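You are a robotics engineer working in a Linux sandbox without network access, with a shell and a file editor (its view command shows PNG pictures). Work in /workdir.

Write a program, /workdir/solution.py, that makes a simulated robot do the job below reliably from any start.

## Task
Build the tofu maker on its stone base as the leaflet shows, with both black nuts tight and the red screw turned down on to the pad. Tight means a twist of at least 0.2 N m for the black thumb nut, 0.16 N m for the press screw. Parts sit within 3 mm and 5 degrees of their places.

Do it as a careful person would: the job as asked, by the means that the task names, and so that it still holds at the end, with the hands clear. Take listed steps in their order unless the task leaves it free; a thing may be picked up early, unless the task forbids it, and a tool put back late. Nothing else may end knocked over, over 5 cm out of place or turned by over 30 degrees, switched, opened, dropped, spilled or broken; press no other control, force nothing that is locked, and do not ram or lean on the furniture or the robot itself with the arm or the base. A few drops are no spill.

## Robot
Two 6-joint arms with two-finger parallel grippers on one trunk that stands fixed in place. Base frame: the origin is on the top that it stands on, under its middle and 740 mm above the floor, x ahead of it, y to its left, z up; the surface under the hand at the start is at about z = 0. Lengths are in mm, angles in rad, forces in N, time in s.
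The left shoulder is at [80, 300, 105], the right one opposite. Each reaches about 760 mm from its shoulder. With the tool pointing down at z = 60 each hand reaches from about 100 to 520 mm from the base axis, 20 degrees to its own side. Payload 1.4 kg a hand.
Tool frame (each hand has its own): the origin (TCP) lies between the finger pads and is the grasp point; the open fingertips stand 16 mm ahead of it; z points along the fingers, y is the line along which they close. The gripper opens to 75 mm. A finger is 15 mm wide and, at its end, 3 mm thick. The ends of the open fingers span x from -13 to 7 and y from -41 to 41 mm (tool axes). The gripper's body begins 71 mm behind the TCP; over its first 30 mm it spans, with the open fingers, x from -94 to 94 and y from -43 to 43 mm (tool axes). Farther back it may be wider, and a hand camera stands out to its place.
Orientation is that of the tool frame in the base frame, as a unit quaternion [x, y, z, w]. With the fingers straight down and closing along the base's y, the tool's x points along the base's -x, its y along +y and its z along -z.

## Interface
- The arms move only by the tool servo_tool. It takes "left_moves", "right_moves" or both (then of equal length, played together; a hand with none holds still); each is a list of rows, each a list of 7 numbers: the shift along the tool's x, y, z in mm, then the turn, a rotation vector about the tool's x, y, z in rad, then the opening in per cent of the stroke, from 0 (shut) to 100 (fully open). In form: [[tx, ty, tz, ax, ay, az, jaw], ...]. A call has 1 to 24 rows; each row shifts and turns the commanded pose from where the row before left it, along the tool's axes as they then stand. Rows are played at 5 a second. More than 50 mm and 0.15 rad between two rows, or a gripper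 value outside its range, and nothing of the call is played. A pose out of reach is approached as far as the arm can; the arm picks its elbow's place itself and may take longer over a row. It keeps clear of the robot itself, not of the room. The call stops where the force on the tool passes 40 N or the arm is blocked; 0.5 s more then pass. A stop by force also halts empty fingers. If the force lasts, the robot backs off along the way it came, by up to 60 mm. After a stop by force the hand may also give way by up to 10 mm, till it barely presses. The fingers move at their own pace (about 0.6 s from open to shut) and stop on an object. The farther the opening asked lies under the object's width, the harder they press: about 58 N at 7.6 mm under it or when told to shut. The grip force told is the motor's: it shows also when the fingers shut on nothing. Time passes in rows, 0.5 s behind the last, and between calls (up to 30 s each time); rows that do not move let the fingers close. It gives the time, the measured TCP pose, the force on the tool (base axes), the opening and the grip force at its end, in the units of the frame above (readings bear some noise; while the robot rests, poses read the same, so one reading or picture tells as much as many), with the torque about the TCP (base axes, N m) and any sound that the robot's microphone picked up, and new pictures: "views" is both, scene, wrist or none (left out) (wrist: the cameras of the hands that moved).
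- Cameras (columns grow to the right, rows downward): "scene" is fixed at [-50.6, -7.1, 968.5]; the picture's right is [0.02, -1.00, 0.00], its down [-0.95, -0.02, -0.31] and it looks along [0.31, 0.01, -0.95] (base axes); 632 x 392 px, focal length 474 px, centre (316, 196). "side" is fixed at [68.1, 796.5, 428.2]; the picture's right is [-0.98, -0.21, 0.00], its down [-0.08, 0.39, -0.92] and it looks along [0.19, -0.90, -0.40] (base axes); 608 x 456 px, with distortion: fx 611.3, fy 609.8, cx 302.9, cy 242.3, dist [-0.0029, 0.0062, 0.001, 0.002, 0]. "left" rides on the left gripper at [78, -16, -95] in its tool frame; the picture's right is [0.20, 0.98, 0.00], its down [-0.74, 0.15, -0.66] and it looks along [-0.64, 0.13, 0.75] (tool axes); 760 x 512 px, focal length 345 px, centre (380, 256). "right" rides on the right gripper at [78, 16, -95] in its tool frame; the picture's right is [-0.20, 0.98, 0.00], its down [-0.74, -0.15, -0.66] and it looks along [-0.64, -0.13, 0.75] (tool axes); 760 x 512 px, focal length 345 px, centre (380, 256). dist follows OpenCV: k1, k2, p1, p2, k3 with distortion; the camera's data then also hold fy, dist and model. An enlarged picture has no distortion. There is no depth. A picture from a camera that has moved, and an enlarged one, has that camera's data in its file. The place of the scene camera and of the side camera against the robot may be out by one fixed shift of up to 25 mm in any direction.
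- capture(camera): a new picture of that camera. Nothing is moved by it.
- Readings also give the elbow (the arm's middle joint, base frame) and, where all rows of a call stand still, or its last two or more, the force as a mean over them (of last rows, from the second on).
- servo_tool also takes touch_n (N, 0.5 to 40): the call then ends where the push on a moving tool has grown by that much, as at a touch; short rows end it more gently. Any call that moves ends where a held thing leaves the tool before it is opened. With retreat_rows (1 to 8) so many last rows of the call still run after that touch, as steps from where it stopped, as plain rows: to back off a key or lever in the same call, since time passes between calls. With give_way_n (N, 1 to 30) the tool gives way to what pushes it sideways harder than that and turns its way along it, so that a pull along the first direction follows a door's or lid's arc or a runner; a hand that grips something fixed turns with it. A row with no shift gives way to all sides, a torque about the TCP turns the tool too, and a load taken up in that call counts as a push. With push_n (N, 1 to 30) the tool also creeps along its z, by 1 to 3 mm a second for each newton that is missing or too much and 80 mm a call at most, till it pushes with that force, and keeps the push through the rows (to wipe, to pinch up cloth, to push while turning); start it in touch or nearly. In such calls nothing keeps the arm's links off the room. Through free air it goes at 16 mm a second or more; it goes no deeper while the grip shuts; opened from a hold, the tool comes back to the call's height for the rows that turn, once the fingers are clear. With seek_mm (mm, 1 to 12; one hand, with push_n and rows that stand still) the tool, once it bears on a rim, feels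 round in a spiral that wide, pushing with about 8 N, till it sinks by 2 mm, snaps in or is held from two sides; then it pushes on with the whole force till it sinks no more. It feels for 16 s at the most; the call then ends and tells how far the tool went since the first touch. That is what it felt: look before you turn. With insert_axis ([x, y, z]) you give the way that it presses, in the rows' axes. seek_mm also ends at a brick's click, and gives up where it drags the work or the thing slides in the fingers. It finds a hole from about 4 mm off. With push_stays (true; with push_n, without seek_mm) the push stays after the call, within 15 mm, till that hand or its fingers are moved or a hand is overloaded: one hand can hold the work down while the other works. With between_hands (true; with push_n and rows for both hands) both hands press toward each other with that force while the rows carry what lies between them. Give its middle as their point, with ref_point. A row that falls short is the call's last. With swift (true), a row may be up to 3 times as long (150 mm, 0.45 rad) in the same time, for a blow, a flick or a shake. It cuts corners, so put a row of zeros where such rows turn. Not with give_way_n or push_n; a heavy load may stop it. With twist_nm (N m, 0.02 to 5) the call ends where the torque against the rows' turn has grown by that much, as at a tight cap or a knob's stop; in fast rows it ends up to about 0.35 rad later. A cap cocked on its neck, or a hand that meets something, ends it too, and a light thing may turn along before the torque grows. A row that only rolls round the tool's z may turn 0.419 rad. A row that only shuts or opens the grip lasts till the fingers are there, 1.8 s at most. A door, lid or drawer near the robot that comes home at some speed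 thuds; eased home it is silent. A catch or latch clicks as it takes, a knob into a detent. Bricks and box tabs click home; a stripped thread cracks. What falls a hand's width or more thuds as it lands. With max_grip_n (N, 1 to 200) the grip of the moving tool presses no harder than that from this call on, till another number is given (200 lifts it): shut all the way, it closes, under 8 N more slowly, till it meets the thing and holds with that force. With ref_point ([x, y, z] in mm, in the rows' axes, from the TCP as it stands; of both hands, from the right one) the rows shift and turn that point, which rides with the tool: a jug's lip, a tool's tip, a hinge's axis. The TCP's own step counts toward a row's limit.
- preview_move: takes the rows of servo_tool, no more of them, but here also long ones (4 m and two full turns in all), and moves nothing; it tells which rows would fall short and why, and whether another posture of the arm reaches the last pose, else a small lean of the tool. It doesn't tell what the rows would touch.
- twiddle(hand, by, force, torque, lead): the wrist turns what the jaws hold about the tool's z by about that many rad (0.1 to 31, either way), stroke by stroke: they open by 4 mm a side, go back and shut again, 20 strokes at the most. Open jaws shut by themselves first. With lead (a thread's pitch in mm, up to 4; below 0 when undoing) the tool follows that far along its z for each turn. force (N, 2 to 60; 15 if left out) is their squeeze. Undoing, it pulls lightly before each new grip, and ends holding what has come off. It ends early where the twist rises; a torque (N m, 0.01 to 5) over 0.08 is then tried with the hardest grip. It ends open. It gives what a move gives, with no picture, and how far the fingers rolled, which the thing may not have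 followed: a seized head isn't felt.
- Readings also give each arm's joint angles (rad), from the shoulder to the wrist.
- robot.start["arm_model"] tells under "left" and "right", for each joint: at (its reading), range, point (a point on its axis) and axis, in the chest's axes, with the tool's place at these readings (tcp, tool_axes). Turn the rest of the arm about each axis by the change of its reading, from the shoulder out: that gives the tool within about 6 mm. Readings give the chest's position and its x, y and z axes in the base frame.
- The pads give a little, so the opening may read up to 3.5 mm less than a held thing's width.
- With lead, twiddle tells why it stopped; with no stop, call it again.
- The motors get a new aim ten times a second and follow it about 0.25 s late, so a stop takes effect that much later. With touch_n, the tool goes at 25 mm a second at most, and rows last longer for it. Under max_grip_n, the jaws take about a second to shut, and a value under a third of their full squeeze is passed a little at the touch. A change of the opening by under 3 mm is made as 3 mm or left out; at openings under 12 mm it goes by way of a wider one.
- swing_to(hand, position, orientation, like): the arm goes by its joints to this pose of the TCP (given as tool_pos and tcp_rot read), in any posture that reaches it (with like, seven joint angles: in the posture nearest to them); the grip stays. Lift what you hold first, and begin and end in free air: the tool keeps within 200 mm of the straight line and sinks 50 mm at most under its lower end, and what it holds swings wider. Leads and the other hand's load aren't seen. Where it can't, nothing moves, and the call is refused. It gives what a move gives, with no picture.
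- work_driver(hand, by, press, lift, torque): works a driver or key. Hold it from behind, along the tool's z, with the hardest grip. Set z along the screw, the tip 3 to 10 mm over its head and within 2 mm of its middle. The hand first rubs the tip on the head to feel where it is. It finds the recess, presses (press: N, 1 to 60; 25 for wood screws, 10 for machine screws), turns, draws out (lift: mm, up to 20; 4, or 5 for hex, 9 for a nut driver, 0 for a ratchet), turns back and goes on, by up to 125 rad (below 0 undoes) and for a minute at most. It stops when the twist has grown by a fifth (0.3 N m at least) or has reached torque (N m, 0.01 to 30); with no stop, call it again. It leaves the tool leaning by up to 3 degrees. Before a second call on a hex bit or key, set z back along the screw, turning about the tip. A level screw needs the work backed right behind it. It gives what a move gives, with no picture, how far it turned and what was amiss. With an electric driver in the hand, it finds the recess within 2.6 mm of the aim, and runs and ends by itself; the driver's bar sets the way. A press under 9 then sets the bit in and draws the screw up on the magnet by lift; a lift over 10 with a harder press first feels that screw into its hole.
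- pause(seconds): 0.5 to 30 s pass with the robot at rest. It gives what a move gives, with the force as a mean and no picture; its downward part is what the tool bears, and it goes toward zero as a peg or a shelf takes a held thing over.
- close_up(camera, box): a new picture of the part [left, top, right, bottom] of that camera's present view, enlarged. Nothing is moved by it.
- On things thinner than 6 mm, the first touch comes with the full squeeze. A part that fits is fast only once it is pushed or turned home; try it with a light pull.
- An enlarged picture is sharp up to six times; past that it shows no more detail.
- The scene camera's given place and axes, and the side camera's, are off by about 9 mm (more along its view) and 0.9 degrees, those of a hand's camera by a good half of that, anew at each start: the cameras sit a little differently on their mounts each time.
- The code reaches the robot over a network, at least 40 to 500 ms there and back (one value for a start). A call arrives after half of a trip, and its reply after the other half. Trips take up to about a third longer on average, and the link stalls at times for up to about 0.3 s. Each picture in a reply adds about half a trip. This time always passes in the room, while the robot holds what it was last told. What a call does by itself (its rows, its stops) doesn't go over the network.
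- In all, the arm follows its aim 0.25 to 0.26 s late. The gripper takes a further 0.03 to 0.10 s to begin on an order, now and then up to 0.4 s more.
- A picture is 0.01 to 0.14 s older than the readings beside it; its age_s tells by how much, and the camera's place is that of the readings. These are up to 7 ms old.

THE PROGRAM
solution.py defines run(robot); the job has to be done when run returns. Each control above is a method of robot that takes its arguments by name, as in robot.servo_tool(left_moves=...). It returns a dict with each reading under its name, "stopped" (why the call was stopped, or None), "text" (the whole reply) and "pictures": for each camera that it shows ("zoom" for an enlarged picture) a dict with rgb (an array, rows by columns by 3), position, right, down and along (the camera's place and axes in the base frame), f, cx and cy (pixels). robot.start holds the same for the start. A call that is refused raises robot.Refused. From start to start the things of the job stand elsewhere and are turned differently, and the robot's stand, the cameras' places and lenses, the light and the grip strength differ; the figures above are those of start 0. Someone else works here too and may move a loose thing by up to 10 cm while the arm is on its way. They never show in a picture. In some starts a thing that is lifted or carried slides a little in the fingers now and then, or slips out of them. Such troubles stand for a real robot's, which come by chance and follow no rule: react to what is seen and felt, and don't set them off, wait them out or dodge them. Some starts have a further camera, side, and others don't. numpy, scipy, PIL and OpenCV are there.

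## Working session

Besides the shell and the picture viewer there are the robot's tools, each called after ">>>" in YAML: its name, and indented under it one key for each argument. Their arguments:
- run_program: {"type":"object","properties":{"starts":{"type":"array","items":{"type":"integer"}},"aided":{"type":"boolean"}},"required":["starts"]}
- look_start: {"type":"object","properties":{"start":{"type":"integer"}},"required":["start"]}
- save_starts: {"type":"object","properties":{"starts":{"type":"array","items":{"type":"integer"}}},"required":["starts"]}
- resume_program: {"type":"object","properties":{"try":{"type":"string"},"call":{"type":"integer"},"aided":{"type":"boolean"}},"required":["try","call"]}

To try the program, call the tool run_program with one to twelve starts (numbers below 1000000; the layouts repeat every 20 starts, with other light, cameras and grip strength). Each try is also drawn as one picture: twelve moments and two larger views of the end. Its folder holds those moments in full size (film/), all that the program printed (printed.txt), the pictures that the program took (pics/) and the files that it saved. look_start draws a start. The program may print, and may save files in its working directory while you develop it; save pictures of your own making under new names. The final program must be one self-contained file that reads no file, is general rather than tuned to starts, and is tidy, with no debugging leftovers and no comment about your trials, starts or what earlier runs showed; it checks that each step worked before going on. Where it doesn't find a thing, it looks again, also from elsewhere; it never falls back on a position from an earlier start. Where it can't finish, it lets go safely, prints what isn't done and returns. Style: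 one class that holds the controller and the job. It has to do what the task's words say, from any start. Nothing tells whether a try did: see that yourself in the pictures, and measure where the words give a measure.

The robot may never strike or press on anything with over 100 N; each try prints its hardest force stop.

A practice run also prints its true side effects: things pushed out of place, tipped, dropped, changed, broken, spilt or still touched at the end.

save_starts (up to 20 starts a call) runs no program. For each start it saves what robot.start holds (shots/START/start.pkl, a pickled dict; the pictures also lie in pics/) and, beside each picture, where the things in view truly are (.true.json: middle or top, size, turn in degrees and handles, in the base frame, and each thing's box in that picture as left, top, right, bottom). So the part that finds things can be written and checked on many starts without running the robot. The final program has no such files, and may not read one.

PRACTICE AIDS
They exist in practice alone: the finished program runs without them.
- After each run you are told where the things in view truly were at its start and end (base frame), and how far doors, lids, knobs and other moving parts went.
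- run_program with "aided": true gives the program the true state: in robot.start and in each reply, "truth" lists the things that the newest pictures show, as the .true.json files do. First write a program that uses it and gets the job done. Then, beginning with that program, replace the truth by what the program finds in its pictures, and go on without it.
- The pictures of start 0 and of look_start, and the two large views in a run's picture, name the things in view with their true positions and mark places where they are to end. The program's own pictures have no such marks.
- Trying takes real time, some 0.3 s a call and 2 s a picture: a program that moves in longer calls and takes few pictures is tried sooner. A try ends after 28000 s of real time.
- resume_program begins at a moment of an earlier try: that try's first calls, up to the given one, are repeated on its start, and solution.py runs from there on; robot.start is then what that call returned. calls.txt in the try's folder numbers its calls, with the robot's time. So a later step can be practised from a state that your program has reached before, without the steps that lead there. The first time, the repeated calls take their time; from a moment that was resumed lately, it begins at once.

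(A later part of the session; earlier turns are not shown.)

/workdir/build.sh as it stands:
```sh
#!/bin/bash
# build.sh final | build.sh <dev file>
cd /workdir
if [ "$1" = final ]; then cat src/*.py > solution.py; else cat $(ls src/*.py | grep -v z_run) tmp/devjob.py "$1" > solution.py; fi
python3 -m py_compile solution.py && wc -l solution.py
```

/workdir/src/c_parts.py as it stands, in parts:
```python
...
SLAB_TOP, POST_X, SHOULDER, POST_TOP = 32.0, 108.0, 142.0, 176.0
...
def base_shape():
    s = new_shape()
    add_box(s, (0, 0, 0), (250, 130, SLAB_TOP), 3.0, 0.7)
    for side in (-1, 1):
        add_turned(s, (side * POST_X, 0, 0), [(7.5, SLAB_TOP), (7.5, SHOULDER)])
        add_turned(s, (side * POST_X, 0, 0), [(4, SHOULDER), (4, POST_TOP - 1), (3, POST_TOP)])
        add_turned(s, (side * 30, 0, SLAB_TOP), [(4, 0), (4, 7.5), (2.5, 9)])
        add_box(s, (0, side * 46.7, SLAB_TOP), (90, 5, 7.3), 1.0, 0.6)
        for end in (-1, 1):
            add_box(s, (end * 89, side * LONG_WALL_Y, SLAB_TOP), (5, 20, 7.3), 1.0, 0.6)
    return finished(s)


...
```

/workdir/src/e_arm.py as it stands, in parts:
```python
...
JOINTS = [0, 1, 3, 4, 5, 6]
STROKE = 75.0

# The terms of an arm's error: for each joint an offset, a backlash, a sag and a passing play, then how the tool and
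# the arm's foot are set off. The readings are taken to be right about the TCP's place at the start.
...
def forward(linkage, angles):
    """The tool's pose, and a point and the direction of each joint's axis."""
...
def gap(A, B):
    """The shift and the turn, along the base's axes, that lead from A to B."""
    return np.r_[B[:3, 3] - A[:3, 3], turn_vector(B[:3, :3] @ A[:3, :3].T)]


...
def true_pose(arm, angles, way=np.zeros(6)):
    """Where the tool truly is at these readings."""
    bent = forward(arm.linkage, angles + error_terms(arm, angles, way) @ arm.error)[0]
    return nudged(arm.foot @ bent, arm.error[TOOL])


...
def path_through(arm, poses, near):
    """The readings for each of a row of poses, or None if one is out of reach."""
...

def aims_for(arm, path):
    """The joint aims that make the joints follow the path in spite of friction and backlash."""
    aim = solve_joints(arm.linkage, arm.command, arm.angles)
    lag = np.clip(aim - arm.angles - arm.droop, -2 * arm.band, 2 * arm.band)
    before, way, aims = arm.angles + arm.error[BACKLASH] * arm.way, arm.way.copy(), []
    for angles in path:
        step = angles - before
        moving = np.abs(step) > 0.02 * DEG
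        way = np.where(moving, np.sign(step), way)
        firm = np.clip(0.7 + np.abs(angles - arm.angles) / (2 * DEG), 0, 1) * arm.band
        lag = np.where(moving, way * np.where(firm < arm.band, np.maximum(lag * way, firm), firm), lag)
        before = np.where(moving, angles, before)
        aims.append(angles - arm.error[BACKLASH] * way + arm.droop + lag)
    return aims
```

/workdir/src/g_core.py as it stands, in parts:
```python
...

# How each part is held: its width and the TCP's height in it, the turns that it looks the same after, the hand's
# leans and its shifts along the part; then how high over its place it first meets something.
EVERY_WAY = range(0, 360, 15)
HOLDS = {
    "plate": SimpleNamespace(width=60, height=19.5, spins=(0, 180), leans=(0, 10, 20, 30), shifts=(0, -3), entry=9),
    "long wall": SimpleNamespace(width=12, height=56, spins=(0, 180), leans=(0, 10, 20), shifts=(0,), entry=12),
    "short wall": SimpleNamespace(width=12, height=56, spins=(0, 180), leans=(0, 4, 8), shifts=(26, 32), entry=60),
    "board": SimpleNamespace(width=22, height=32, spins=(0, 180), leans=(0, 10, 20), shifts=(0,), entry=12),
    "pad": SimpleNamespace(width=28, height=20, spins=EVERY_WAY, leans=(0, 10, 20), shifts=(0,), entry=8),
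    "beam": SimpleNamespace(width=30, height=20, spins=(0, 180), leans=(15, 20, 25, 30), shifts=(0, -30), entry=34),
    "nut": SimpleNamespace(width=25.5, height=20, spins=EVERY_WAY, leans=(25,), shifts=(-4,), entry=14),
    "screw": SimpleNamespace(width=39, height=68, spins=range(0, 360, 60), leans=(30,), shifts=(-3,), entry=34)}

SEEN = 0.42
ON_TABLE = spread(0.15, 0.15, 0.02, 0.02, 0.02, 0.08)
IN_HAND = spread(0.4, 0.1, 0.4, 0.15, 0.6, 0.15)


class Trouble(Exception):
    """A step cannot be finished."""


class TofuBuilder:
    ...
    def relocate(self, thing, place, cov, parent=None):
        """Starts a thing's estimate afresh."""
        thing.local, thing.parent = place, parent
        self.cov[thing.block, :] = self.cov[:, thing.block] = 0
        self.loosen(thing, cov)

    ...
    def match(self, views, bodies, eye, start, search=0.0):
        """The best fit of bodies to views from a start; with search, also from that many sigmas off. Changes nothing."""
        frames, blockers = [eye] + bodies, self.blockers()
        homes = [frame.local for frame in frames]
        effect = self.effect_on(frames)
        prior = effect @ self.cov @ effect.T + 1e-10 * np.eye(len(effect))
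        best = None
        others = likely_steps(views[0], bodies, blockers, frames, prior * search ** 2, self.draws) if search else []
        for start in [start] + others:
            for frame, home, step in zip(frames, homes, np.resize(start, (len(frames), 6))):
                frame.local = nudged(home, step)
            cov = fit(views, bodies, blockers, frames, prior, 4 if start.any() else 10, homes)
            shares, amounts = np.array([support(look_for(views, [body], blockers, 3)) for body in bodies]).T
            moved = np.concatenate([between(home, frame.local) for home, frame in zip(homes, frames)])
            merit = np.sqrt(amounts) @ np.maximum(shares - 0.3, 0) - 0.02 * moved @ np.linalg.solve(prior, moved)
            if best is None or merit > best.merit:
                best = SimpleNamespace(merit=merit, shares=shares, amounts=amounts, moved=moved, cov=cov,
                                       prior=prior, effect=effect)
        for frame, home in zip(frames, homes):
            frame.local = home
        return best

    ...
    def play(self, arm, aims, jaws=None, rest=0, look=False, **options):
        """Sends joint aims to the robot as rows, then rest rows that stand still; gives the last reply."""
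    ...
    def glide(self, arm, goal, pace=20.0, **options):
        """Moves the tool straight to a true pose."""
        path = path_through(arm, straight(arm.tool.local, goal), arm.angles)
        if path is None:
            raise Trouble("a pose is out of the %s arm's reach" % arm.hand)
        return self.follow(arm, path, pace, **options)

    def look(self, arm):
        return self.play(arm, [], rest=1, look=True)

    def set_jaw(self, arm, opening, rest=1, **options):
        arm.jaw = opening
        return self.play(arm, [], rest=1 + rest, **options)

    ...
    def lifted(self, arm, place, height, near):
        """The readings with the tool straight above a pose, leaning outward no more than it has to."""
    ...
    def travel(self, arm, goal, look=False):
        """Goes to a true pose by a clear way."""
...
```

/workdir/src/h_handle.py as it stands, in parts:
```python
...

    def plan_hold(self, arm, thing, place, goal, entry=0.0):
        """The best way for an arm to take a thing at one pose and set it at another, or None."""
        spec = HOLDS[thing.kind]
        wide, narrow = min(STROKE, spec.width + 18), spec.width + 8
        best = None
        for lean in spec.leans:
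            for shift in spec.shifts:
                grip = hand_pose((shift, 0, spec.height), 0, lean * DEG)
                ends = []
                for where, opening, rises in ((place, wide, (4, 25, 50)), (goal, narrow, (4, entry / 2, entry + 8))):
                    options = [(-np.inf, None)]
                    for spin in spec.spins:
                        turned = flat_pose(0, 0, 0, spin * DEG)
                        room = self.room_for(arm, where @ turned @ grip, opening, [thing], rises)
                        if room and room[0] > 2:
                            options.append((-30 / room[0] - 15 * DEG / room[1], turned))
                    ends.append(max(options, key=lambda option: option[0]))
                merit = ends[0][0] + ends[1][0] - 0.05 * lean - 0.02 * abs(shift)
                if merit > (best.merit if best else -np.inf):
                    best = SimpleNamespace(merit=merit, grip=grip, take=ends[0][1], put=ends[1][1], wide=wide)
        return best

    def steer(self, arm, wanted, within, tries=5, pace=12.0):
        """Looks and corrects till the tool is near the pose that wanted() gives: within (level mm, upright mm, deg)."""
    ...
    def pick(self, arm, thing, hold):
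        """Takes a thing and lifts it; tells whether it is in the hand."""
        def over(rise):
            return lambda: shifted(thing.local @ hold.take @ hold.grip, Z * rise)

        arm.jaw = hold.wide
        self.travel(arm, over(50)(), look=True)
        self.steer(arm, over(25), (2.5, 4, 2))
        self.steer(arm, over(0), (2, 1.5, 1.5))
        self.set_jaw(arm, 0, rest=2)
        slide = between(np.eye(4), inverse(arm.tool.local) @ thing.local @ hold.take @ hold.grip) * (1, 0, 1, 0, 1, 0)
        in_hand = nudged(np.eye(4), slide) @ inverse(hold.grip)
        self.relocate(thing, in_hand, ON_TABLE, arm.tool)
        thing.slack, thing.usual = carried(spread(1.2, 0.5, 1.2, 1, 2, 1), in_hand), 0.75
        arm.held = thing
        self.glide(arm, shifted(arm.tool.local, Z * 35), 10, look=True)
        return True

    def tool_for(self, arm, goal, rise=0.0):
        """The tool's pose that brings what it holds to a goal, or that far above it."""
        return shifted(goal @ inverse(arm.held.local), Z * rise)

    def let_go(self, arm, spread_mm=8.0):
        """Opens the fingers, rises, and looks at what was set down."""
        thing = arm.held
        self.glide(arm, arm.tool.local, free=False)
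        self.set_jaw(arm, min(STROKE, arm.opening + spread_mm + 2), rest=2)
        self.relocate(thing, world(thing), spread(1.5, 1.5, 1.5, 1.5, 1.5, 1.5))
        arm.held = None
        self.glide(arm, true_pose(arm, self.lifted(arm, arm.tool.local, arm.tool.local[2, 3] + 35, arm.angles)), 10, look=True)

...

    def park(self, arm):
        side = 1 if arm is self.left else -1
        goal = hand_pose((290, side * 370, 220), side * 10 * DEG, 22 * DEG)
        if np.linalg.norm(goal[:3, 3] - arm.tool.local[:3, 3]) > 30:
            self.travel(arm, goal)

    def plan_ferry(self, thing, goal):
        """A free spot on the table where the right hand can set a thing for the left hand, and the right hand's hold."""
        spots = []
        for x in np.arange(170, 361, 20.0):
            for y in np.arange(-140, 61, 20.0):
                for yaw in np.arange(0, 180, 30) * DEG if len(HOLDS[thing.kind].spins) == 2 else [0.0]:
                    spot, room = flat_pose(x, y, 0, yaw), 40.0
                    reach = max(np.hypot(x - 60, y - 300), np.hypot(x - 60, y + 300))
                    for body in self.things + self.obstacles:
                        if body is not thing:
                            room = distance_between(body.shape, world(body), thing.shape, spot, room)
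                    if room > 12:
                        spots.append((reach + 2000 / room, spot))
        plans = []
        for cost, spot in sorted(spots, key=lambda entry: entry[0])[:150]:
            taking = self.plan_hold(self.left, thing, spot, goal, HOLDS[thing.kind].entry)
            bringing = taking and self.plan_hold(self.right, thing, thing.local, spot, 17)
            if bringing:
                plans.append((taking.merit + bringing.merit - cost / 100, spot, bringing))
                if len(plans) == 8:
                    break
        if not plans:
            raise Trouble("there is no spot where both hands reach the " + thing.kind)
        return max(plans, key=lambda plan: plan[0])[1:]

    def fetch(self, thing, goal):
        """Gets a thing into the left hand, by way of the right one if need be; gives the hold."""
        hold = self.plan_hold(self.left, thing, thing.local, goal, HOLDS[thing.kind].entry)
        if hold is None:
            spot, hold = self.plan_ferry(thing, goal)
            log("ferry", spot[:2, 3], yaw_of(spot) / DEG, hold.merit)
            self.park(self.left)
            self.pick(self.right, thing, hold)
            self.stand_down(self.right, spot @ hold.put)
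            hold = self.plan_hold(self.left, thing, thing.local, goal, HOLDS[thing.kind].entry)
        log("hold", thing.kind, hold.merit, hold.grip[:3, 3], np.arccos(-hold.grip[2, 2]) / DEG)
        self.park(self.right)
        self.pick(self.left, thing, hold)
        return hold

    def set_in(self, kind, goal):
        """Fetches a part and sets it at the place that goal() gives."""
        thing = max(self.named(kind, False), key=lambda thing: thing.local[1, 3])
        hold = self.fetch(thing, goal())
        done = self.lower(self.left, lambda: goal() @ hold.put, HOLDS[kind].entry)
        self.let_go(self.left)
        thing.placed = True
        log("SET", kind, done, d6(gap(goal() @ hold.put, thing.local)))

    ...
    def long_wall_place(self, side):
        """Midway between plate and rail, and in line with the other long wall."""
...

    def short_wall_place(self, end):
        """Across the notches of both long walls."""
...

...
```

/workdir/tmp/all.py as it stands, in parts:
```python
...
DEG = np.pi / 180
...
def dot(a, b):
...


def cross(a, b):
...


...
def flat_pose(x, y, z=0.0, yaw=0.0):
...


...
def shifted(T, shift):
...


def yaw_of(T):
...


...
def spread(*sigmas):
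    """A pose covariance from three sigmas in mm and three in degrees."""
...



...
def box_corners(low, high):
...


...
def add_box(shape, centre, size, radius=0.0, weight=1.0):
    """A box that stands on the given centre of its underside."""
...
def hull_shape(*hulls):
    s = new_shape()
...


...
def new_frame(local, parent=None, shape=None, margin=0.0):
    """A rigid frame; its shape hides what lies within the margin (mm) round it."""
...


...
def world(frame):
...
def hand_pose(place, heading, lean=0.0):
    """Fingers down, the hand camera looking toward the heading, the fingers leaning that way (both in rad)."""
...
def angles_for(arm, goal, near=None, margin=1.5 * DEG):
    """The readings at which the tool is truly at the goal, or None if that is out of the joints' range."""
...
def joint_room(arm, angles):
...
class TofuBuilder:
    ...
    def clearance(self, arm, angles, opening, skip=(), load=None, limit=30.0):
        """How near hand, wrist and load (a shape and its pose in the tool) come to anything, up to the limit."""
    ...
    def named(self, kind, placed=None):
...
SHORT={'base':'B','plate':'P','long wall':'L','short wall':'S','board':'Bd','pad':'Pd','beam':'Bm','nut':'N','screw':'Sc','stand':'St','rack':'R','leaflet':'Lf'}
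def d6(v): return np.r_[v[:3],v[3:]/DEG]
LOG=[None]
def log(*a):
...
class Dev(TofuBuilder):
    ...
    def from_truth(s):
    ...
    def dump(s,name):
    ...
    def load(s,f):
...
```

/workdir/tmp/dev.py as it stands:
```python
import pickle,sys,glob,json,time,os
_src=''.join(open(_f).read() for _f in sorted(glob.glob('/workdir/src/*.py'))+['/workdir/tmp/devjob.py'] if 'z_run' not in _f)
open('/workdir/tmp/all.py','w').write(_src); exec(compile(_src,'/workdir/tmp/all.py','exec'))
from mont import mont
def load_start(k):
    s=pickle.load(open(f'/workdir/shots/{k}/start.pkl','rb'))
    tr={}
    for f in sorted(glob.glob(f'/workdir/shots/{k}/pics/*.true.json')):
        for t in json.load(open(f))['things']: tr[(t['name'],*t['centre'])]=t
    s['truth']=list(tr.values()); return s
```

```bash
cd /workdir && cat runs/016_start1/log.txt
```

```text
 0.00   0.03   0.08   0.78  -0.52   0.04  -0.00  |   -0.03  -0.08  -0.78   0.52  -0.04   0.00 [-1.4  0.7 -1. ]
 0.08   0.06   0.07   0.63  -0.03   0.08   0.00  |    0.02   0.01  -0.55   0.11   0.00   0.08 [-1.9  1.5 -1.7]
 0.16  -0.04  -0.01   0.70  -0.09  -0.06  -0.08  |    0.20   0.17  -0.54   0.25   0.22   0.24 [ 0.5 -0.7 -1. ]
 0.24   0.06   0.07   0.63  -0.03   0.08   0.00  |    0.18   0.17  -0.39   0.27   0.16   0.24 [-0.5  0.7 -0.1]
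 0.32   0.18   0.06   0.60   0.24   0.11   0.03  |    0.14   0.26  -0.28   0.08   0.21   0.29 [ 0.2  0.5 -1.2]
 0.40   0.20   0.08   0.59   0.23   0.11   0.04  |    0.20   0.32  -0.19   0.17   0.29   0.36 [ 0.1  1.1 -0.3]
 0.48   0.29   0.09   0.60   0.31   0.13   0.13  |    0.19   0.39  -0.12   0.17   0.35   0.35 [-1.1  1.7 -1. ]
 0.56   0.28   0.42   0.60   0.53   0.20   0.40  |    0.28   0.14  -0.04   0.03   0.36   0.16 [-1.6  1.7 -2. ]
 0.64   0.27   0.41   0.61   0.53   0.20   0.39  |    0.37   0.23   0.03   0.11   0.44   0.25 [-0.4  0.4 -1.2]
 0.72   0.36   0.38   0.65   0.52   0.21   0.48  |    0.36   0.34   0.07   0.20   0.51   0.24 [0.5 0.3 1.1]
 0.80   0.36   0.47   0.63   0.80   0.13   0.46  |    0.44   0.33   0.17  -0.00   0.67   0.34 [ 0.7  0.7 -0.3]
 0.88   0.44   0.45   0.64   0.79   0.14   0.54  |    0.44   0.43   0.24   0.09   0.74   0.34 [0.3 1.6 0.3]
 0.96   0.46   0.51   0.61   0.88   0.15   0.55  |    0.50   0.45   0.35   0.08   0.81   0.41 [ 0.4 -0.5 -0.3]
 1.04   0.65   0.96   0.55   1.15   0.45   0.60  |    0.39   0.08   0.49  -0.11   0.59   0.44 [ 0.   1.4 -0.6]
 1.12   0.66   0.94   0.57   1.14   0.46   0.61  |    0.46   0.18   0.55  -0.02   0.66   0.51 [0.  0.4 0.7]
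 1.20   1.02   0.84   1.14   1.05   0.86   0.77  |    0.18   0.36   0.06   0.15   0.34   0.43 [ 0.3  0.3 -0.8]
 1.28   0.98   0.91   1.09   1.17   0.75   0.72  |    0.30   0.37   0.19   0.11   0.53   0.56 [-0.1  0.7 -0.5]
 1.36   0.98   0.91   1.09   1.17   0.75   0.72  |    0.38   0.45   0.27   0.19   0.61   0.64 [0.8 2.4 0.7]
 1.44   1.05   1.08   1.21   1.30   1.03   0.84  |    0.39   0.36   0.23   0.14   0.41   0.60 [-0.2  2.1 -0.9]
 1.52   1.13   1.21   1.28   1.44   1.06   0.90  |    0.39   0.31   0.24   0.08   0.46   0.62 [1.5 0.  0.7]
 1.60   1.12   1.14   1.37   1.41   0.95   1.05  |    0.48   0.46   0.23   0.19   0.65   0.55 [-0.4  1.1 -0.2]
 1.60   1.12   1.14   1.37   1.41   0.95   1.05  |    0.48   0.46   0.23   0.19   0.65   0.55 [-1.   1.3 -0.2]
 1.52   1.19   1.43   1.39   1.53   1.11   1.26  |    0.33   0.09   0.13  -0.01   0.41   0.26 [-1.4  1.7 -1.6]
 1.44   1.35   1.40   1.45   1.27   1.09   1.26  |    0.09   0.04  -0.01   0.17   0.35   0.18 [-0.3  0.3 -0.3]
 1.36   1.29   1.52   1.30   1.43   0.99   1.20  |    0.07  -0.16   0.06  -0.07   0.37   0.16 [ 0.1  1.3 -0.4]
 1.28   1.33   1.42   1.39   1.31   1.09   1.25  |   -0.05  -0.14  -0.11  -0.03   0.19   0.03 [-0.6  1.3 -1.2]
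 1.20   1.18   1.45   1.32   1.36   0.98   1.26  |    0.02  -0.25  -0.12  -0.16   0.22  -0.06 [-0.8  0.6 -1.8]
 1.12   1.17   1.47   1.30   1.37   0.98   1.25  |   -0.05  -0.35  -0.18  -0.25   0.14  -0.13 [-2.   1.5 -0.9]
 1.04   1.09   1.50   1.25   1.40   0.97   1.25  |   -0.05  -0.46  -0.21  -0.36   0.07  -0.21 [ 0.4 -0.4 -1.6]
 0.96   1.10   1.41   1.34   1.28   0.96   1.27  |   -0.14  -0.45  -0.38  -0.32  -0.00  -0.31 [ 0.1  1.2 -1. ]
 0.88   1.01   1.36   1.25   1.08   0.93   1.20  |   -0.13  -0.48  -0.37  -0.20  -0.05  -0.32 [ 0.2 -0.5 -0.6]
 0.80   1.00   1.41   1.15   1.13   0.93   1.19  |   -0.20  -0.61  -0.35  -0.33  -0.13  -0.39 [-0.4 -0.1 -1.7]
 0.72   0.91   1.43   1.12   1.04   0.92   1.19  |   -0.19  -0.71  -0.40  -0.32  -0.20  -0.47 [-0.5 -0.1 -2.1]
 0.64   0.85   1.36   1.09   0.94   0.89   0.82  |   -0.21  -0.72  -0.45  -0.30  -0.25  -0.18 [ 0.1 -0.7 -0.9]
 0.56   0.85   1.44   0.98   0.97   0.89   0.82  |   -0.29  -0.88  -0.42  -0.41  -0.33  -0.26 [-0.8 -1.1 -1.4]
 0.48   0.88   1.27   1.00   0.67   0.73   0.80  |   -0.40  -0.79  -0.52  -0.19  -0.25  -0.32 [ 1.2 -1.7 -0.9]
 0.40   0.72   1.30   0.73   0.68   0.82   0.82  |   -0.32  -0.90  -0.33  -0.28  -0.42  -0.42 [-0.5 -0.6 -1.1]
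 0.32   0.71   1.23   0.62   0.64   0.80   0.82  |   -0.39  -0.91  -0.30  -0.32  -0.48  -0.50 [-0.9 -0.7 -3. ]
 0.24   0.61   0.82   0.69   0.42   0.62   0.77  |   -0.37  -0.58  -0.45  -0.18  -0.38  -0.53 [ 1.1 -1.3 -0.7]
 0.16   0.49   0.87   0.58   0.49   0.73   0.64  |   -0.33  -0.71  -0.42  -0.33  -0.57  -0.48 [-0.7  0.  -1.7]
 0.08   0.47   0.76   0.46   0.38   0.69   0.65  |   -0.39  -0.68  -0.38  -0.30  -0.61  -0.57 [-0.8  1.  -2.4]
-0.00   0.40   0.78   0.38   0.35   0.56   0.43  |   -0.40  -0.78  -0.38  -0.35  -0.56  -0.43 [-0.1 -0.2 -1.9]
-0.08   0.38   0.68   0.27   0.10   0.51   0.52  |   -0.46  -0.76  -0.35  -0.18  -0.59  -0.60 [ 0.3 -0.8 -1.4]
-0.16   0.24   0.63   0.25   0.07   0.49   0.39  |   -0.40  -0.79  -0.41  -0.23  -0.65  -0.55 [-1.  -0.3 -2.8]
-0.24   0.15   0.49   0.08   0.06   0.33   0.33  |   -0.39  -0.73  -0.32  -0.30  -0.57  -0.57 [ 0.8 -1.1 -0.4]
-0.32   0.06   0.58  -0.15   0.08   0.43   0.41  |   -0.38  -0.90  -0.17  -0.40  -0.75  -0.73 [-1.2 -0.5 -1.6]
-0.40  -0.12   0.47  -0.07  -0.18   0.24  -0.15  |   -0.28  -0.87  -0.33  -0.22  -0.64  -0.25 [-0.5 -1.2 -1.2]
-0.48  -0.16   0.49  -0.14  -0.12   0.23  -0.19  |   -0.32  -0.97  -0.34  -0.36  -0.71  -0.29 [-1.2 -0.3 -1.9]
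-0.56  -0.18   0.26  -0.10  -0.38   0.07  -0.17  |   -0.38  -0.82  -0.46  -0.18  -0.63  -0.39 [-1.3 -0.7 -2.2]
-0.64  -0.20   0.28  -0.14  -0.35   0.07  -0.18  |   -0.44  -0.92  -0.50  -0.29  -0.71  -0.46 [-0.4 -0.8 -2.1]
-0.72  -0.37   0.14  -0.49  -0.39  -0.13  -0.31  |   -0.35  -0.86  -0.23  -0.33  -0.59  -0.41 [-1.2 -0.6 -2.1]
-0.80  -0.53   0.12  -0.86  -0.36  -0.07  -0.37  |   -0.27  -0.92   0.06  -0.44  -0.73  -0.43 [-1.1  0.  -2.4]
-0.80  -0.55   0.14  -0.90  -0.33  -0.07  -0.38  |   -0.25  -0.94   0.10  -0.47  -0.73  -0.42 [-1.1 -0.9 -2. ]
-0.60  -0.55   0.05  -0.87  -0.47  -0.22  -0.52  |   -0.05  -0.65   0.27  -0.13  -0.38  -0.08 [ 2.7 -2.   0.4]
-0.40  -0.50   0.07  -0.92  -0.22  -0.19  -0.49  |    0.10  -0.47   0.52  -0.18  -0.21   0.09 [-0.4  0.6 -0.4]
-0.20  -0.27   0.04  -0.69  -0.11  -0.13  -0.37  |    0.07  -0.24   0.49  -0.09  -0.07   0.17 [ 2.7 -1.1  1. ]
-0.00  -0.25   0.02  -0.55  -0.11  -0.11  -0.36  |    0.25  -0.02   0.55   0.11   0.11   0.36 [ 1.6 -0.2  0.3]
 0.20  -0.09   0.04   0.00  -0.01  -0.02  -0.33  |    0.29   0.16   0.20   0.21   0.22   0.53 [1.2 0.6 1.8]
 0.40  -0.03   0.16   0.22   0.10   0.04  -0.15  |    0.43   0.24   0.18   0.30   0.36   0.55 [-0.6  0.7  0.4]
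 0.60   0.06   0.42   0.29   0.55   0.14  -0.12  |    0.54   0.18   0.31   0.05   0.46   0.72 [-0.7  0.6  0. ]
 0.80   0.36   0.46   0.34   0.76   0.42  -0.02  |    0.44   0.34   0.46   0.04   0.38   0.82 [-0.2  1.8 -0.4]
 1.00   0.63   0.65   0.57   0.82   0.74   0.61  |    0.37   0.35   0.43   0.18   0.26   0.39 [0.7 0.1 0.3]
```

```bash
cd /workdir
python3 - <<'E'
import re
p='src/c_parts.py'; s=open(p).read()
s=s.replace("add_box(s, (0, side * 46.7, SLAB_TOP), (90, 5, 7.3), 1.0, 0.6)","add_box(s, (0, side * 46.8, SLAB_TOP), (90, 5.5, 8), 1.3, 0.6)")
s=s.replace("(5, 20, 7.3), 1.0, 0.6)","(5.5, 20, 8), 1.3, 0.6)")
open(p,'w').write(s)

p='src/e_arm.py'; s=open(p).read()
s=s.replace("STROKE = 75.0\n","STROKE = 75.0\nSTIFFNESS = np.array([80, 80, 80, 40, 10, 10]) * 1000.0  # N mm a rad\n")
s=s.replace('''def aims_for(arm, path):''','''def strain(arm, point, force, torque=(0, 0, 0)):
    """How far the joints' aims must lie beyond the joints for the hand to press with a force (N) and a torque (N mm)."""
    _, points, axes = forward(arm.linkage, arm.angles)
    return dot(cross(point - points, force) + torque, axes) / STIFFNESS


def aims_for(arm, path):''')
open(p,'w').write(s)

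p='src/g_core.py'; s=open(p).read()
a=s.index('# How each part is held'); b=s.index('SEEN = ')
s=s[:a]+'''EVERY_WAY = range(0, 360, 15)


def holding(width, height, entry, spins=(0, 180), leans=(0, 10, 20), shifts=(0,), free_at=0):
    """How a part is held: its width, the TCP's height in it, how high over its place it first meets something, the
    turns that it looks the same after, the hand's leans and shifts along it, and how high over its place it is let go."""
    return SimpleNamespace(**locals())


HOLDS = {"plate": holding(60, 19.5, 9, leans=(0, 10, 20, 30), shifts=(0, -3)),
         "long wall": holding(12, 56, 12),
         "short wall": holding(12, 58, 60, leans=(0, 5), shifts=(14,), free_at=17),
         "board": holding(22, 32, 12),
         "pad": holding(28, 20, 8, EVERY_WAY),
         "beam": holding(30, 20, 34, leans=(15, 20, 25, 30), shifts=(0, -30)),
         "nut": holding(25.5, 20, 14, EVERY_WAY, (25,), (-4,)),
         "screw": holding(39, 68, 34, range(0, 360, 60), (30,), (-3,))}

'''+s[b:]
open(p,'w').write(s)

p='src/h_handle.py'; s=open(p).read()
s=s.replace("def plan_hold(self, arm, thing, place, goal, entry=0.0):","def plan_hold(self, arm, thing, place, goal, final=True):")
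s=s.replace('''        best = None
        for lean in spec.leans:''','''        lowest, highest = (spec.free_at + 4, spec.entry + 8) if final else (4, 25)
        best = None
        for lean in spec.leans:''')
s=s.replace("(goal, narrow, (4, entry / 2, entry + 8)))","(goal, narrow, np.linspace(lowest, highest, 3)))")
s=s.replace("spot, goal, HOLDS[thing.kind].entry)","spot, goal)").replace("thing.local, spot, 17)","thing.local, spot, False)").replace("thing.local, goal, HOLDS[thing.kind].entry)","thing.local, goal)")
a=s.index('    def let_go'); b=s.index('    def park')
s=s[:a]+'''    def relax(self, arm):
        """Takes the strain off the arm where it stands."""
        self.play(arm, [arm.angles + arm.droop], rest=1)

    def let_go(self, arm, sink=0.0):
        """Opens the fingers, rises, and looks at what was set down; it may sink by so much as it comes free."""
        thing = arm.held
        self.relax(arm)
        self.set_jaw(arm, min(STROKE, arm.opening + 14), rest=2)
        self.relocate(thing, shifted(world(thing), -Z * sink), spread(1.5, 1.5, 1.5, 1.5, 1.5, 1.5))
        arm.held = None
        self.glide(arm, true_pose(arm, self.lifted(arm, arm.tool.local, arm.tool.local[2, 3] + 35, arm.angles)), 10, look=True)

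    def stir(self, arm, goal, radius, load):
        """Slides what is held once round a circle about its goal, bearing lightly on whatever holds it up."""
        centre = self.tool_for(arm, goal, self.height_over(arm, goal))
        rows = np.arange(1, 25)
        angles = self.draws.uniform(0, 2 * np.pi) + self.draws.choice((-1, 1)) * rows * np.pi / 9
        sizes = radius * np.minimum(1, np.minimum(rows / 3, (24 - rows) / 4))
        ring = [shifted(centre, size * np.array([np.cos(a), np.sin(a), 0])) for a, size in zip(angles, sizes)]
        path = path_through(arm, ring, arm.angles)
        if path is None:
            raise Trouble("a pose is out of the %s arm's reach" % arm.hand)
        self.play(arm, aims_for(arm, path[1:] + strain(arm, world(arm.held)[:3, 3], -Z * load)), look=True)

    def height_over(self, arm, goal):
        return world(arm.held)[2, 3] - goal[2, 3]

    def sink(self, arm, goal, end):
        """Lowers what is held in short steps till it is that high over its goal or rests on something."""
        while True:
            height = self.height_over(arm, goal)
            self.glide(arm, self.tool_for(arm, goal, max(height - 7, end - 3)), 3, free=False)
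            if self.height_over(arm, goal) < end + 0.5 or height - self.height_over(arm, goal) < 3:
                return

    def lower(self, arm, goal):
        """Lowers what is held into the place that goal() gives; tells whether it got there."""
        spec = HOLDS[arm.held.kind]
        self.travel(arm, self.tool_for(arm, goal(), spec.entry + 10), look=True)
        for _ in range(3):
            self.steer(arm, lambda: self.tool_for(arm, goal(), spec.entry + 4), (1.2, 2.5, 1), 3)
            radius = 3.0
            while radius < 11:
                self.sink(arm, goal(), spec.free_at)
                self.look(arm)
                height = self.height_over(arm, goal())
                log("   sunk", d6(gap(goal(), world(arm.held))), arm.force)
                if height < spec.free_at + (5 if spec.free_at else 1.7):
                    return True
                while radius < 11 and self.height_over(arm, goal()) > height - 2:
                    self.stir(arm, goal(), radius, 3.5)
                    log("   stir", radius, d6(gap(goal(), world(arm.held))), arm.force)
                    radius += 1.5
                if self.height_over(arm, goal()) < height - 2:
                    radius = max(3.0, radius - 3)
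            self.glide(arm, self.tool_for(arm, goal(), spec.entry + 10), 8, look=True)
        return False

    def stand_down(self, arm, goal):
        """Sets what is held on the table."""
        self.travel(arm, self.tool_for(arm, goal, 25), look=True)
        self.steer(arm, lambda: self.tool_for(arm, goal, 8), (4, 4, 1.2), 3)
        self.sink(arm, goal, -1)
        self.let_go(arm)

'''+s[b:]
s=s.replace('''        done = self.lower(self.left, lambda: goal() @ hold.put, HOLDS[kind].entry)
        self.let_go(self.left)''','''        done = self.lower(self.left, lambda: goal() @ hold.put)
        if not done:
            raise Trouble("the %s does not go in" % kind)
        self.let_go(self.left, self.height_over(self.left, goal()))''')
s=s.replace("self.steer(arm, over(25), (2.5, 4, 2))\n        self.steer(arm, over(0), (2, 1.5, 1.5))","self.steer(arm, over(25), (3, 4, 2), 3)\n        self.steer(arm, over(0), (2, 2, 1.5), 3)")
open(p,'w').write(s)
E
cat > tmp/t4.py <<'E'
def run(robot):
    robot.start=dict(pickle.load(open('/workdir/shots/1/start.pkl','rb')))
    s=Dev(robot)
    try:
        s.load('/workdir/runs/011_start1/plate.pkl'); s.robot.n=21
        for side in (1,-1): s.set_in('long wall',lambda:s.long_wall_place(side))
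        s.dump('long')
        for end in (1,-1): s.set_in('short wall',lambda:s.short_wall_place(end))
        s.dump('short')
        s.set_in('board',s.board_place); s.set_in('pad',s.pad_place); s.dump('pad')
        s.set_in('beam',s.beam_place); s.dump('beam')
    except Exception: traceback.print_exc(file=LOG[0]); traceback.print_exc()
E
./build.sh tmp/t4.py; python3 - <<'E'
import sys; sys.path.insert(0,'/workdir/tmp')
import os; os.chdir('/workdir/tmp')
from dev import *
try:
    d=pickle.load(open('/workdir/runs/011_start1/plate.pkl','rb')); print(d.keys())
except Exception as e: print(e)
E
```

```text
1416 solution.py
dict_keys(['npic', 'robot', 'cov', 'draws', 'things', 'obstacles', 'arms', 'left', 'right', 'scene'])
```

>>> resume_program:
  try: "011_start1"
  call: 21

```text
start 1: the program ran to its end; ended at 265 s after 83 calls; force stops 0; side effects: none; picture: runs/017_start1/film.png
truly, at the start (base frame, mm): tofu maker base middle [331.0, 126.0, 88.0], turned -90.0 degrees; drain plate middle [260.0, -80.0, 6.0], turned -102.0 degrees; long mould wall middle [324.0, -277.0, 40.0], turned -2.0 degrees; short mould wall middle [327.0, -189.0, 40.0], turned -2.0 degrees; long mould wall middle [323.0, -321.0, 40.0], turned -2.0 degrees; short mould wall middle [325.0, -233.0, 40.0], turned -2.0 degrees; pressing board middle [185.0, 210.0, 20.0], turned -74.0 degrees; pressure pad middle [181.0, -17.0, 8.0], turned -82.0 degrees; cross beam middle [449.0, 133.0, 10.0], turned -89.0 degrees; black thumb nut middle [405.0, -52.0, 8.0], turned -109.0 degrees; black thumb nut middle [456.0, -91.0, 8.0], turned -97.0 degrees; press screw middle [365.0, 339.0, 41.0], turned -98.0 degrees; screw stand middle [365.0, 339.0, 16.0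], turned -98.0 degrees; drying rack middle [325.0, -255.0, 10.0], turned -2.0 degrees; green leaf glass middle [305.0, 460.0, 38.0], turned -90.0 degrees; amber tea flask middle [210.0, 460.0, 33.0], turned -90.0 degrees
truly, at the end (base frame, mm): tofu maker base middle [331.0, 126.0, 88.0], turned -90.0 degrees; drain plate middle [332.0, 126.0, 38.0], turned -91.0 degrees; long mould wall middle [368.0, 126.0, 62.0], turned 90.0 degrees; short mould wall middle [327.0, -189.0, 40.0], turned -1.0 degrees; long mould wall middle [295.0, 126.0, 62.0], turned 90.0 degrees; short mould wall middle [325.0, -233.0, 40.0], turned -2.0 degrees; pressing board middle [185.0, 210.0, 20.0], turned -74.0 degrees; pressure pad middle [181.0, -17.0, 8.0], turned -82.0 degrees; cross beam middle [449.0, 133.0, 10.0], turned -89.0 degrees; black thumb nut middle [405.0, -52.0, 8.0], turned -109.0 degrees; black thumb nut middle [456.0, -91.0, 8.0], turned -97.0 degrees; press screw middle [365.0, 339.0, 41.0], turned -98.0 degrees; drying rack middle [325.0, -255.0, 10.0], turned -2.0 degrees; screw stand middle [365.0, 339.0, 16.0], turned -98.0 degrees; green leaf glass middle [305.0, 460.0, 38.0], turned -90.0 degrees; tofu maker leaflet middle [602.0, -71.0, 133.0], turned -94.0 degrees
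dump long 104
Traceback (most recent call last):
  File "solution.py", line 1412, in run
    for end in (1,-1): s.set_in('short wall',lambda:s.short_wall_place(end))
                       ~~~~~~~~^^^^^^^^^^^^^^^^^^^^^^^^^^^^^^^^^^^^^^^^^^^^^
  File "solution.py", line 1291, in set_in
    hold = self.fetch(thing, goal())
  File "solution.py", line 1277, in fetch
    spot, hold = self.plan_ferry(thing, goal)
                 ~~~~~~~~~~~~~~~^^^^^^^^^^^^^
  File "solution.py", line 1270, in plan_ferry
    raise Trouble("there is no spot where both hands reach the " + thing.kind)
<run_path>.Trouble: there is no spot where both hands reach the short wall
```

```bash
cd /workdir && grep -v "seen\|held" runs/017_start1/log.txt | cut -c1-160 | grep -n -A3 -B3 "sunk\|stir\|SET" | cut -d- -f2- | head -90; grep SLID runs/017_start1/log.txt
```

```text
#52 left at [368.7 125.   95.7] miss [-0.2  0.3 -0.7 -0.  -0.2  0.2] F [ 3.  -3.1  0.5] 
#53 left at [368.3 125.2  89.3] miss [ 0.2  0.2 -0.6 -0.1 -0.1  0.1] F [ 2.8 -2.1 -0.4] 
#54 left at [368.  125.5  87.2] miss [ 0.6 -0.1 -3.1  0.   0.1  0.1] F [ 0.  -1.3  4.2] 
0.3  0.3  0.7 -0.  -0.2  0.1] [ 0.9 -0.5  3.6]
#58 left at [368.7 124.9 122.5] miss [-0.6  0.4  0.8  0.1  0.   0.3] F [-3.2  1.1 -0.8] 
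0.4  0.   0.  -0.8  0.2 -0.2]
ferry [230.   0.] 90.0 -6.476794662804798
#59 left at [369.8 125.9 217.7] miss [-0.7  0.   2.  -0.5 -0.4  0. ] F [ 0.1  0.7 -1.7] 
#60 left at [290.9 372.2 220.9] miss [-1.  -2.  -1.2 -0.3  0.4 -0. ] F [3.  0.5 3.9] 
-
#88 left at [294.7 125.4 101.8] miss [-0.1  0.9 -0.3 -0.1 -0.   0.2] F [-1.5 -0.5 -0.9] 
#89 left at [295.5 128.1  94.8] miss [-0.9 -1.4  0.1 -0.  -0.2 -0.1] F [ 2.1 -1.9  0.8] 
#90 left at [294.9 126.9  93.6] miss [-0.3 -0.2 -5.8 -0.2  0.1 -0.2] F [ 1.1 -1.   5.8] 
0.1  0.3] [ 1.1 -1.2  5.3]
0.5  0.5  7.3  0.6  0.1  0. ] [-0.5  1.4  2.3]
0.9  2.1  5.8  1.2  0.2 -0.1] [ 1.1 -2.8  2.8]
#94 left at [294.6 128.5  91.9] miss [-0.  -1.7 -7.1 -0.5  0.4 -0.3] F [ 0.7 -2.9  6. ] 
0.2  2.2  6.5  0.8 -0.3  0.4] [ 0.6 -3.5  4.9]
0.6  3.4  5.5  1.4  0.2 -0. ] [-3.9  0.   0.7]
0.   3.8  6.1  1.1  0.3  0.3] [-3.   1.5  2.9]
0.1  3.9  4.9  1.7  0.2 -0.2] [-2.3  1.8 -0.1]
0.3  2.6  0.4  0.4 -0.2] [-1.7  2.9  1.5]
#100 left at [294.9 126.1  87.2] miss [-0.5  0.7 -4.6  0.3  0.2 -0. ] F [ 2.1 -1.   1.8] 
0.6  1.5  0.  -0.2  0. ] [ 1.9 -1.2  3.3]
#104 left at [297.5 126.7 122.9] miss [-2.3 -0.1 -0.7 -0.1 -0.   0.1] F [-0.5 -0.8 -1.6] 
0.  -0.8 -0.2 -0.2]
DUMP long call 104
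Traceback (most recent call last):
  File "solution.py", line 1412, in run
  #31 held long wall 0.77 op 11.2 grip 52.1 [ 1.1 -0.1  3.5 -0.1  0.2 -0.3] SLID
```

```bash
cd /workdir/tmp && cat >> dev.py <<'E'
class FakeRobot:
    Refused=Exception
    def __init__(s,st): s.start=st
def load_state(k,f):
    s=Dev(FakeRobot(load_start(k))); s.load('/workdir/runs/'+f); return s
E
cat > sw.py <<'E'
from dev import *
s=load_state(1,'017_start1/long.pkl')
th=max(s.named('short wall'),key=lambda t:t.local[1,3])
for end in(1,-1):
  g=s.short_wall_place(end); print('goal',g[:3,3],yaw_of(g)/DEG)
  for spin in(0,180):
    for lean in(0,5,10):
      for shift in(0,8,14,20):
        grip=hand_pose((shift,0,58),0,lean*DEG); T=g@flat_pose(0,0,0,spin*DEG)@grip
        out=[]
        for rise in(17,21,44,68):
            a=angles_for(s.left,shifted(T,Z*rise))
            out.append(None if a is None else (round(s.clearance(s.left,a,20,[th]),1),round(joint_room(s.left,a)/DEG,1)))
        if any(out): print(end,spin,lean,shift,[o and tuple(map(float,o)) for o in out])
E
python3 sw.py
```

```text
goal [330.9  66.2  32.2] -1.480626828806996
1 0 0 0 [(1.5, 8.9), (2.8, 8.0), (10.1, 2.5), None]
1 0 0 8 [(1.5, 8.1), (2.8, 7.2), (10.1, 1.6), None]
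1 0 0 14 [(1.5, 7.4), (2.8, 6.5), None, None]
1 0 0 20 [(1.9, 6.7), (3.3, 5.8), None, None]
1 0 5 0 [(1.6, 14.2), (2.9, 13.3), (10.2, 7.8), (21.3, 1.8)]
1 0 5 8 [(1.4, 13.6), (2.7, 12.6), (9.9, 7.2), None]
1 0 5 14 [(1.3, 13.0), (2.5, 12.1), (9.8, 6.6), None]
1 0 5 20 [(1.1, 12.5), (2.3, 11.6), (9.6, 6.0), None]
1 0 10 0 [(1.9, 19.3), (3.2, 18.4), (10.3, 13.1), (21.5, 7.2)]
1 0 10 8 [(1.5, 18.9), (2.7, 18.0), (9.9, 12.6), (20.4, 6.7)]
1 0 10 14 [(1.1, 18.5), (2.4, 17.6), (9.6, 12.2), (19.2, 6.2)]
1 0 10 20 [(0.6, 18.1), (2.1, 17.2), (9.2, 11.8), (20.0, 5.7)]
goal [332.  188.2  32.2] -1.4706167342353154
-1 0 0 0 [(0.3, 14.0), (1.6, 13.1), (9.0, 7.8), (20.1, 2.2)]
-1 0 0 8 [(0.3, 13.5), (1.6, 12.6), (9.0, 7.4), (18.9, 1.7)]
-1 0 0 14 [(0.9, 13.1), (2.1, 12.2), (9.0, 7.0), None]
-1 0 0 20 [(2.0, 12.7), (3.3, 11.8), (9.4, 6.5), None]
-1 0 5 0 [(0.4, 19.0), (1.6, 18.1), (9.0, 12.9), (20.1, 7.3)]
-1 0 5 8 [(0.2, 18.7), (1.4, 17.8), (8.7, 12.6), (19.4, 7.0)]
-1 0 5 14 [(-0.0, 18.4), (1.3, 17.5), (8.5, 12.3), (19.6, 6.7)]
-1 0 5 20 [(0.4, 18.1), (1.7, 17.2), (8.3, 12.0), (19.4, 6.3)]
-1 0 10 0 [(0.6, 24.1), (1.8, 23.2), (9.4, 18.0), (20.1, 12.4)]
-1 0 10 8 [(0.1, 23.9), (1.4, 23.0), (8.6, 17.8), (19.1, 12.3)]
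-1 0 10 14 [(-0.2, 23.8), (1.1, 22.9), (8.2, 17.6), (18.3, 12.1)]
-1 0 10 20 [(-0.3, 23.6), (0.7, 22.7), (7.9, 17.5), (18.7, 11.9)]
```

```bash
cd /workdir && python3 - <<'E'
p='src/g_core.py'; s=open(p).read()
s=s.replace('''def holding(width, height, entry, spins=(0, 180), leans=(0, 10, 20), shifts=(0,), free_at=0):
    """How a part is held: its width, the TCP's height in it, how high over its place it first meets something, the
    turns that it looks the same after, the hand's leans and shifts along it, and how high over its place it is let go."""''',
'''def holding(width, height, entry, spins=(0, 180), leans=(0, 10, 20), shifts=(0,), free_at=0, gape=14):
    """How a part is held: its width, the TCP's height in it, how high over its place it first meets something, the
    turns that it looks the same after, the hand's leans and shifts along it, how high over its place it is let go,
    and how far the fingers open for that."""''')
s=s.replace('holding(12, 58, 60, leans=(0, 5), shifts=(14,), free_at=17)','holding(12, 60, 60, leans=(5, 10, 15), free_at=20, gape=6)')
open(p,'w').write(s)
p='src/h_handle.py'; s=open(p).read()
s=s.replace("wide, narrow = min(STROKE, spec.width + 18), spec.width + 8","wide, narrow = min(STROKE, spec.width + 18), min(STROKE, spec.width + (spec.gape - 2 if final else 12))")
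s=s.replace('''    def let_go(self, arm, sink=0.0):''','''    def let_go(self, arm, gape=14.0, sink=0.0):''').replace("arm.opening + 14), rest=2)","arm.opening + gape), rest=2)")
s=s.replace("self.let_go(self.left, self.height_over(self.left, goal()))","self.let_go(self.left, HOLDS[kind].gape, self.height_over(self.left, goal()))")
a=s.index('    def stir'); b=s.index('    def stand_down')
s=s[:a]+'''    def offset_from(self, arm, goal):
        return world(arm.held)[:3, 3] - goal[:3, 3]

    def sink(self, arm, goal, end):
        """Lowers what is held in short steps till it is that high over its goal or rests on something."""
        while True:
            height = self.offset_from(arm, goal)[2]
            self.glide(arm, self.tool_for(arm, goal, max(height - 7, end - 3)), 3, free=False)
            if not end + 0.5 < self.offset_from(arm, goal)[2] < height - 3:
                return

    def bear(self, arm, goal, shifts, load):
        """Aims what is held at level shifts from its goal, bearing down on whatever holds it up with a load (N)."""
        centre = self.tool_for(arm, goal, self.offset_from(arm, goal)[2])
        path = path_through(arm, [shifted(centre, np.r_[shift, 0]) for shift in shifts], arm.angles)
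        if path is None:
            raise Trouble("a pose is out of the %s arm's reach" % arm.hand)
        self.play(arm, aims_for(arm, path[1:] + strain(arm, world(arm.held)[:3, 3], -Z * load)))

    def work_in(self, arm, goal, home, widest=10.0):
        """Slides what is held round widening circles about its goal till it has sunk to the height home."""
        aim, level = np.split(self.offset_from(arm, goal()), [2])
        centre, radius, spots, angle = np.zeros(2), 4.0, [], np.arctan2(-aim[1], -aim[0]) - np.pi / 4
        while radius <= widest:
            angles = angle + np.arange(7) * np.pi / 12
            arc = centre + radius * np.c_[np.cos(angles), np.sin(angles)]
            arc += np.maximum(1 - np.arange(7) / 4, 0)[:, None] * (aim - arc[0])
            self.bear(arm, goal(), arc[1:], 3.0)
            aim, angle, offset = arc[-1], angles[-1], self.offset_from(arm, goal())
            log("   stir", radius, centre, aim, d6(gap(goal(), world(arm.held))), arm.force)
            spots.append(offset[:2])
            if offset[2] < home:
                return True
            if offset[2] < level - 8:
                centre, radius, spots, level = np.zeros(2), 3.0, [], offset[2]
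            elif len(spots) == 4:
                centre, radius, spots = np.clip(centre - 1.3 * np.mean(spots, axis=0), -7, 7), radius + 1.5, []
                self.look(arm)
        return False

    def lower(self, arm, goal):
        """Lowers what is held into the place that goal() gives; tells whether it got there."""
        spec = HOLDS[arm.held.kind]
        home = spec.free_at + (4 if spec.free_at else 1.7)
        self.travel(arm, self.tool_for(arm, goal(), spec.entry + 10), look=True)
        for _ in range(3):
            self.steer(arm, lambda: self.tool_for(arm, goal(), spec.entry + 4), (1.2, 2.5, 1), 3)
            self.sink(arm, goal(), spec.free_at)
            for _ in range(3):
                self.look(arm)
                log("   sunk", d6(gap(goal(), world(arm.held))), arm.force)
                if self.offset_from(arm, goal())[2] < home:
                    return True
                if not self.work_in(arm, goal, home):
                    break
            self.glide(arm, self.tool_for(arm, goal(), spec.entry + 10), 8, look=True)
        return False

'''+s[b:]
s=s.replace("self.height_over(self.left, goal())","self.offset_from(self.left, goal())[2]")
open(p,'w').write(s)
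E
cd tmp && cat > plans.py <<'E'
from dev import *
import dev
LOG[0]=open('/dev/null','w')
for k in map(int,sys.argv[1:]):
    s=Dev(FakeRobot(load_start(k))); s.from_truth()
    s.obstacles.append(new_frame(np.eye(4),None,hull_shape([(x,y,z) for y in(-340,190) for x,z in((500,0),(700,0),(650,265),(700,265))],box_corners((-55,-55,0),(55,55,100)),box_corners((-80,-30,0),(30,30,400)))))
    out=[]
    for kind,goal in [('plate',s.plate_place),('long wall',lambda:s.long_wall_place(1)),('long wall',lambda:s.long_wall_place(-1)),('short wall',lambda:s.short_wall_place(1)),('short wall',lambda:s.short_wall_place(-1)),('board',s.board_place),('pad',s.pad_place),('beam',s.beam_place)]:
        c=s.named(kind,False)
        if not c: out.append(kind+' MISSING'); break
        th=max(c,key=lambda t:t.local[1,3]); t0=time.time()
        h=s.plan_hold(s.left,th,th.local,goal())
        if h: r='%.0f/%.0f'%(h.merit,np.arccos(-h.grip[2,2])/DEG)
        else:
            try: sp,h=s.plan_ferry(th,goal()); r='F%.0f'%h.merit
            except Trouble: r='NONE'
        out.append(f'{SHORT[kind]}:{r}({time.time()-t0:.0f}s)'); th.local=goal(); th.placed=True
    print(k,' '.join(out),flush=True)
E
timeout 550 python3 plans.py 1 0 2 3 4 5 6 7 8 9
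```

```text
1 P:-12/0(0s) L:F-7(3s) L:F-7(3s) S:F-7(3s) S:F-7(3s) Bd:-7/10(0s) Pd:-8/20(2s) Bm:-12/25(0s)
0 P:F-6(6s) L:F-7(3s) L:F-7(3s) S:F-7(2s) S:F-7(2s) Bd:-8/10(0s) Pd:-8/20(2s) Bm:-15/30(0s)
2 P:-14/0(0s) L:F-7(3s) L:F-7(3s) S:F-7(2s) S:F-7(2s) Bd:-7/0(0s) Pd:-8/20(2s) Bm:-18/30(0s)
3 P:F-10(8s) L:F-7(3s) L:F-7(3s) S:F-7(2s) S:F-7(3s) Bd:-7/0(0s) Pd:-8/20(1s) Bm:-11/30(0s)
4 P:-15/0(0s) L:F-7(3s) L:F-7(3s) S:F-7(3s) S:F-7(3s) Bd:-7/10(0s) Pd:-8/20(1s) Bm:-12/30(0s)
5 P:-12/0(0s) L:F-7(3s) L:F-7(3s) S:F-7(3s) S:F-7(2s) Bd:-7/10(0s) Pd:-8/20(2s) Bm:-12/25(0s)
6 P:F-6(7s) L:F-7(3s) L:F-7(3s) S:F-7(3s) S:F-7(3s) Bd:-7/0(0s) Pd:-8/20(2s) Bm:-10/30(0s)
7 P:-11/0(0s) L:F-7(3s) L:F-7(3s) S:F-7(2s) S:F-7(3s) Bd:-7/10(0s) Pd:-9/0(2s) Bm:-22/30(0s)
8 P:-12/0(0s) L:F-7(3s) L:F-7(3s) S:F-7(3s) S:F-7(3s) Bd:-7/0(0s) Pd:F-7(27s) Bm:-13/30(0s)
9 P:-16/0(0s) L:F-7(3s) L:F-7(3s) S:F-7(3s) S:F-7(3s) Bd:-7/0(0s) Pd:-8/20(2s) Bm:-17/30(0s)
```

```bash
cd /workdir && cat > tmp/t4.py <<'E'
def run(robot):
    robot.start=dict(pickle.load(open('/workdir/shots/1/start.pkl','rb')))
    s=Dev(robot)
    try:
        s.load('/workdir/runs/017_start1/long.pkl'); s.robot.n=104
        for end in (1,-1): s.set_in('short wall',lambda:s.short_wall_place(end))
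        s.dump('short')
        s.set_in('board',s.board_place); s.set_in('pad',s.pad_place); s.dump('pad')
        s.set_in('beam',s.beam_place); s.dump('beam')
    except Exception: traceback.print_exc(file=LOG[0]); traceback.print_exc()
E
./build.sh tmp/t4.py; tail -3 runs/017_start1/calls.txt; head -3 runs/017_start1/calls.txt
```

```text
1427 solution.py
102 261.6 s servo_tool
103 263.1 s servo_tool
104 265.1 s servo_tool
1 4.9 s servo_tool
2 7.6 s servo_tool
3 9.7 s servo_tool
```

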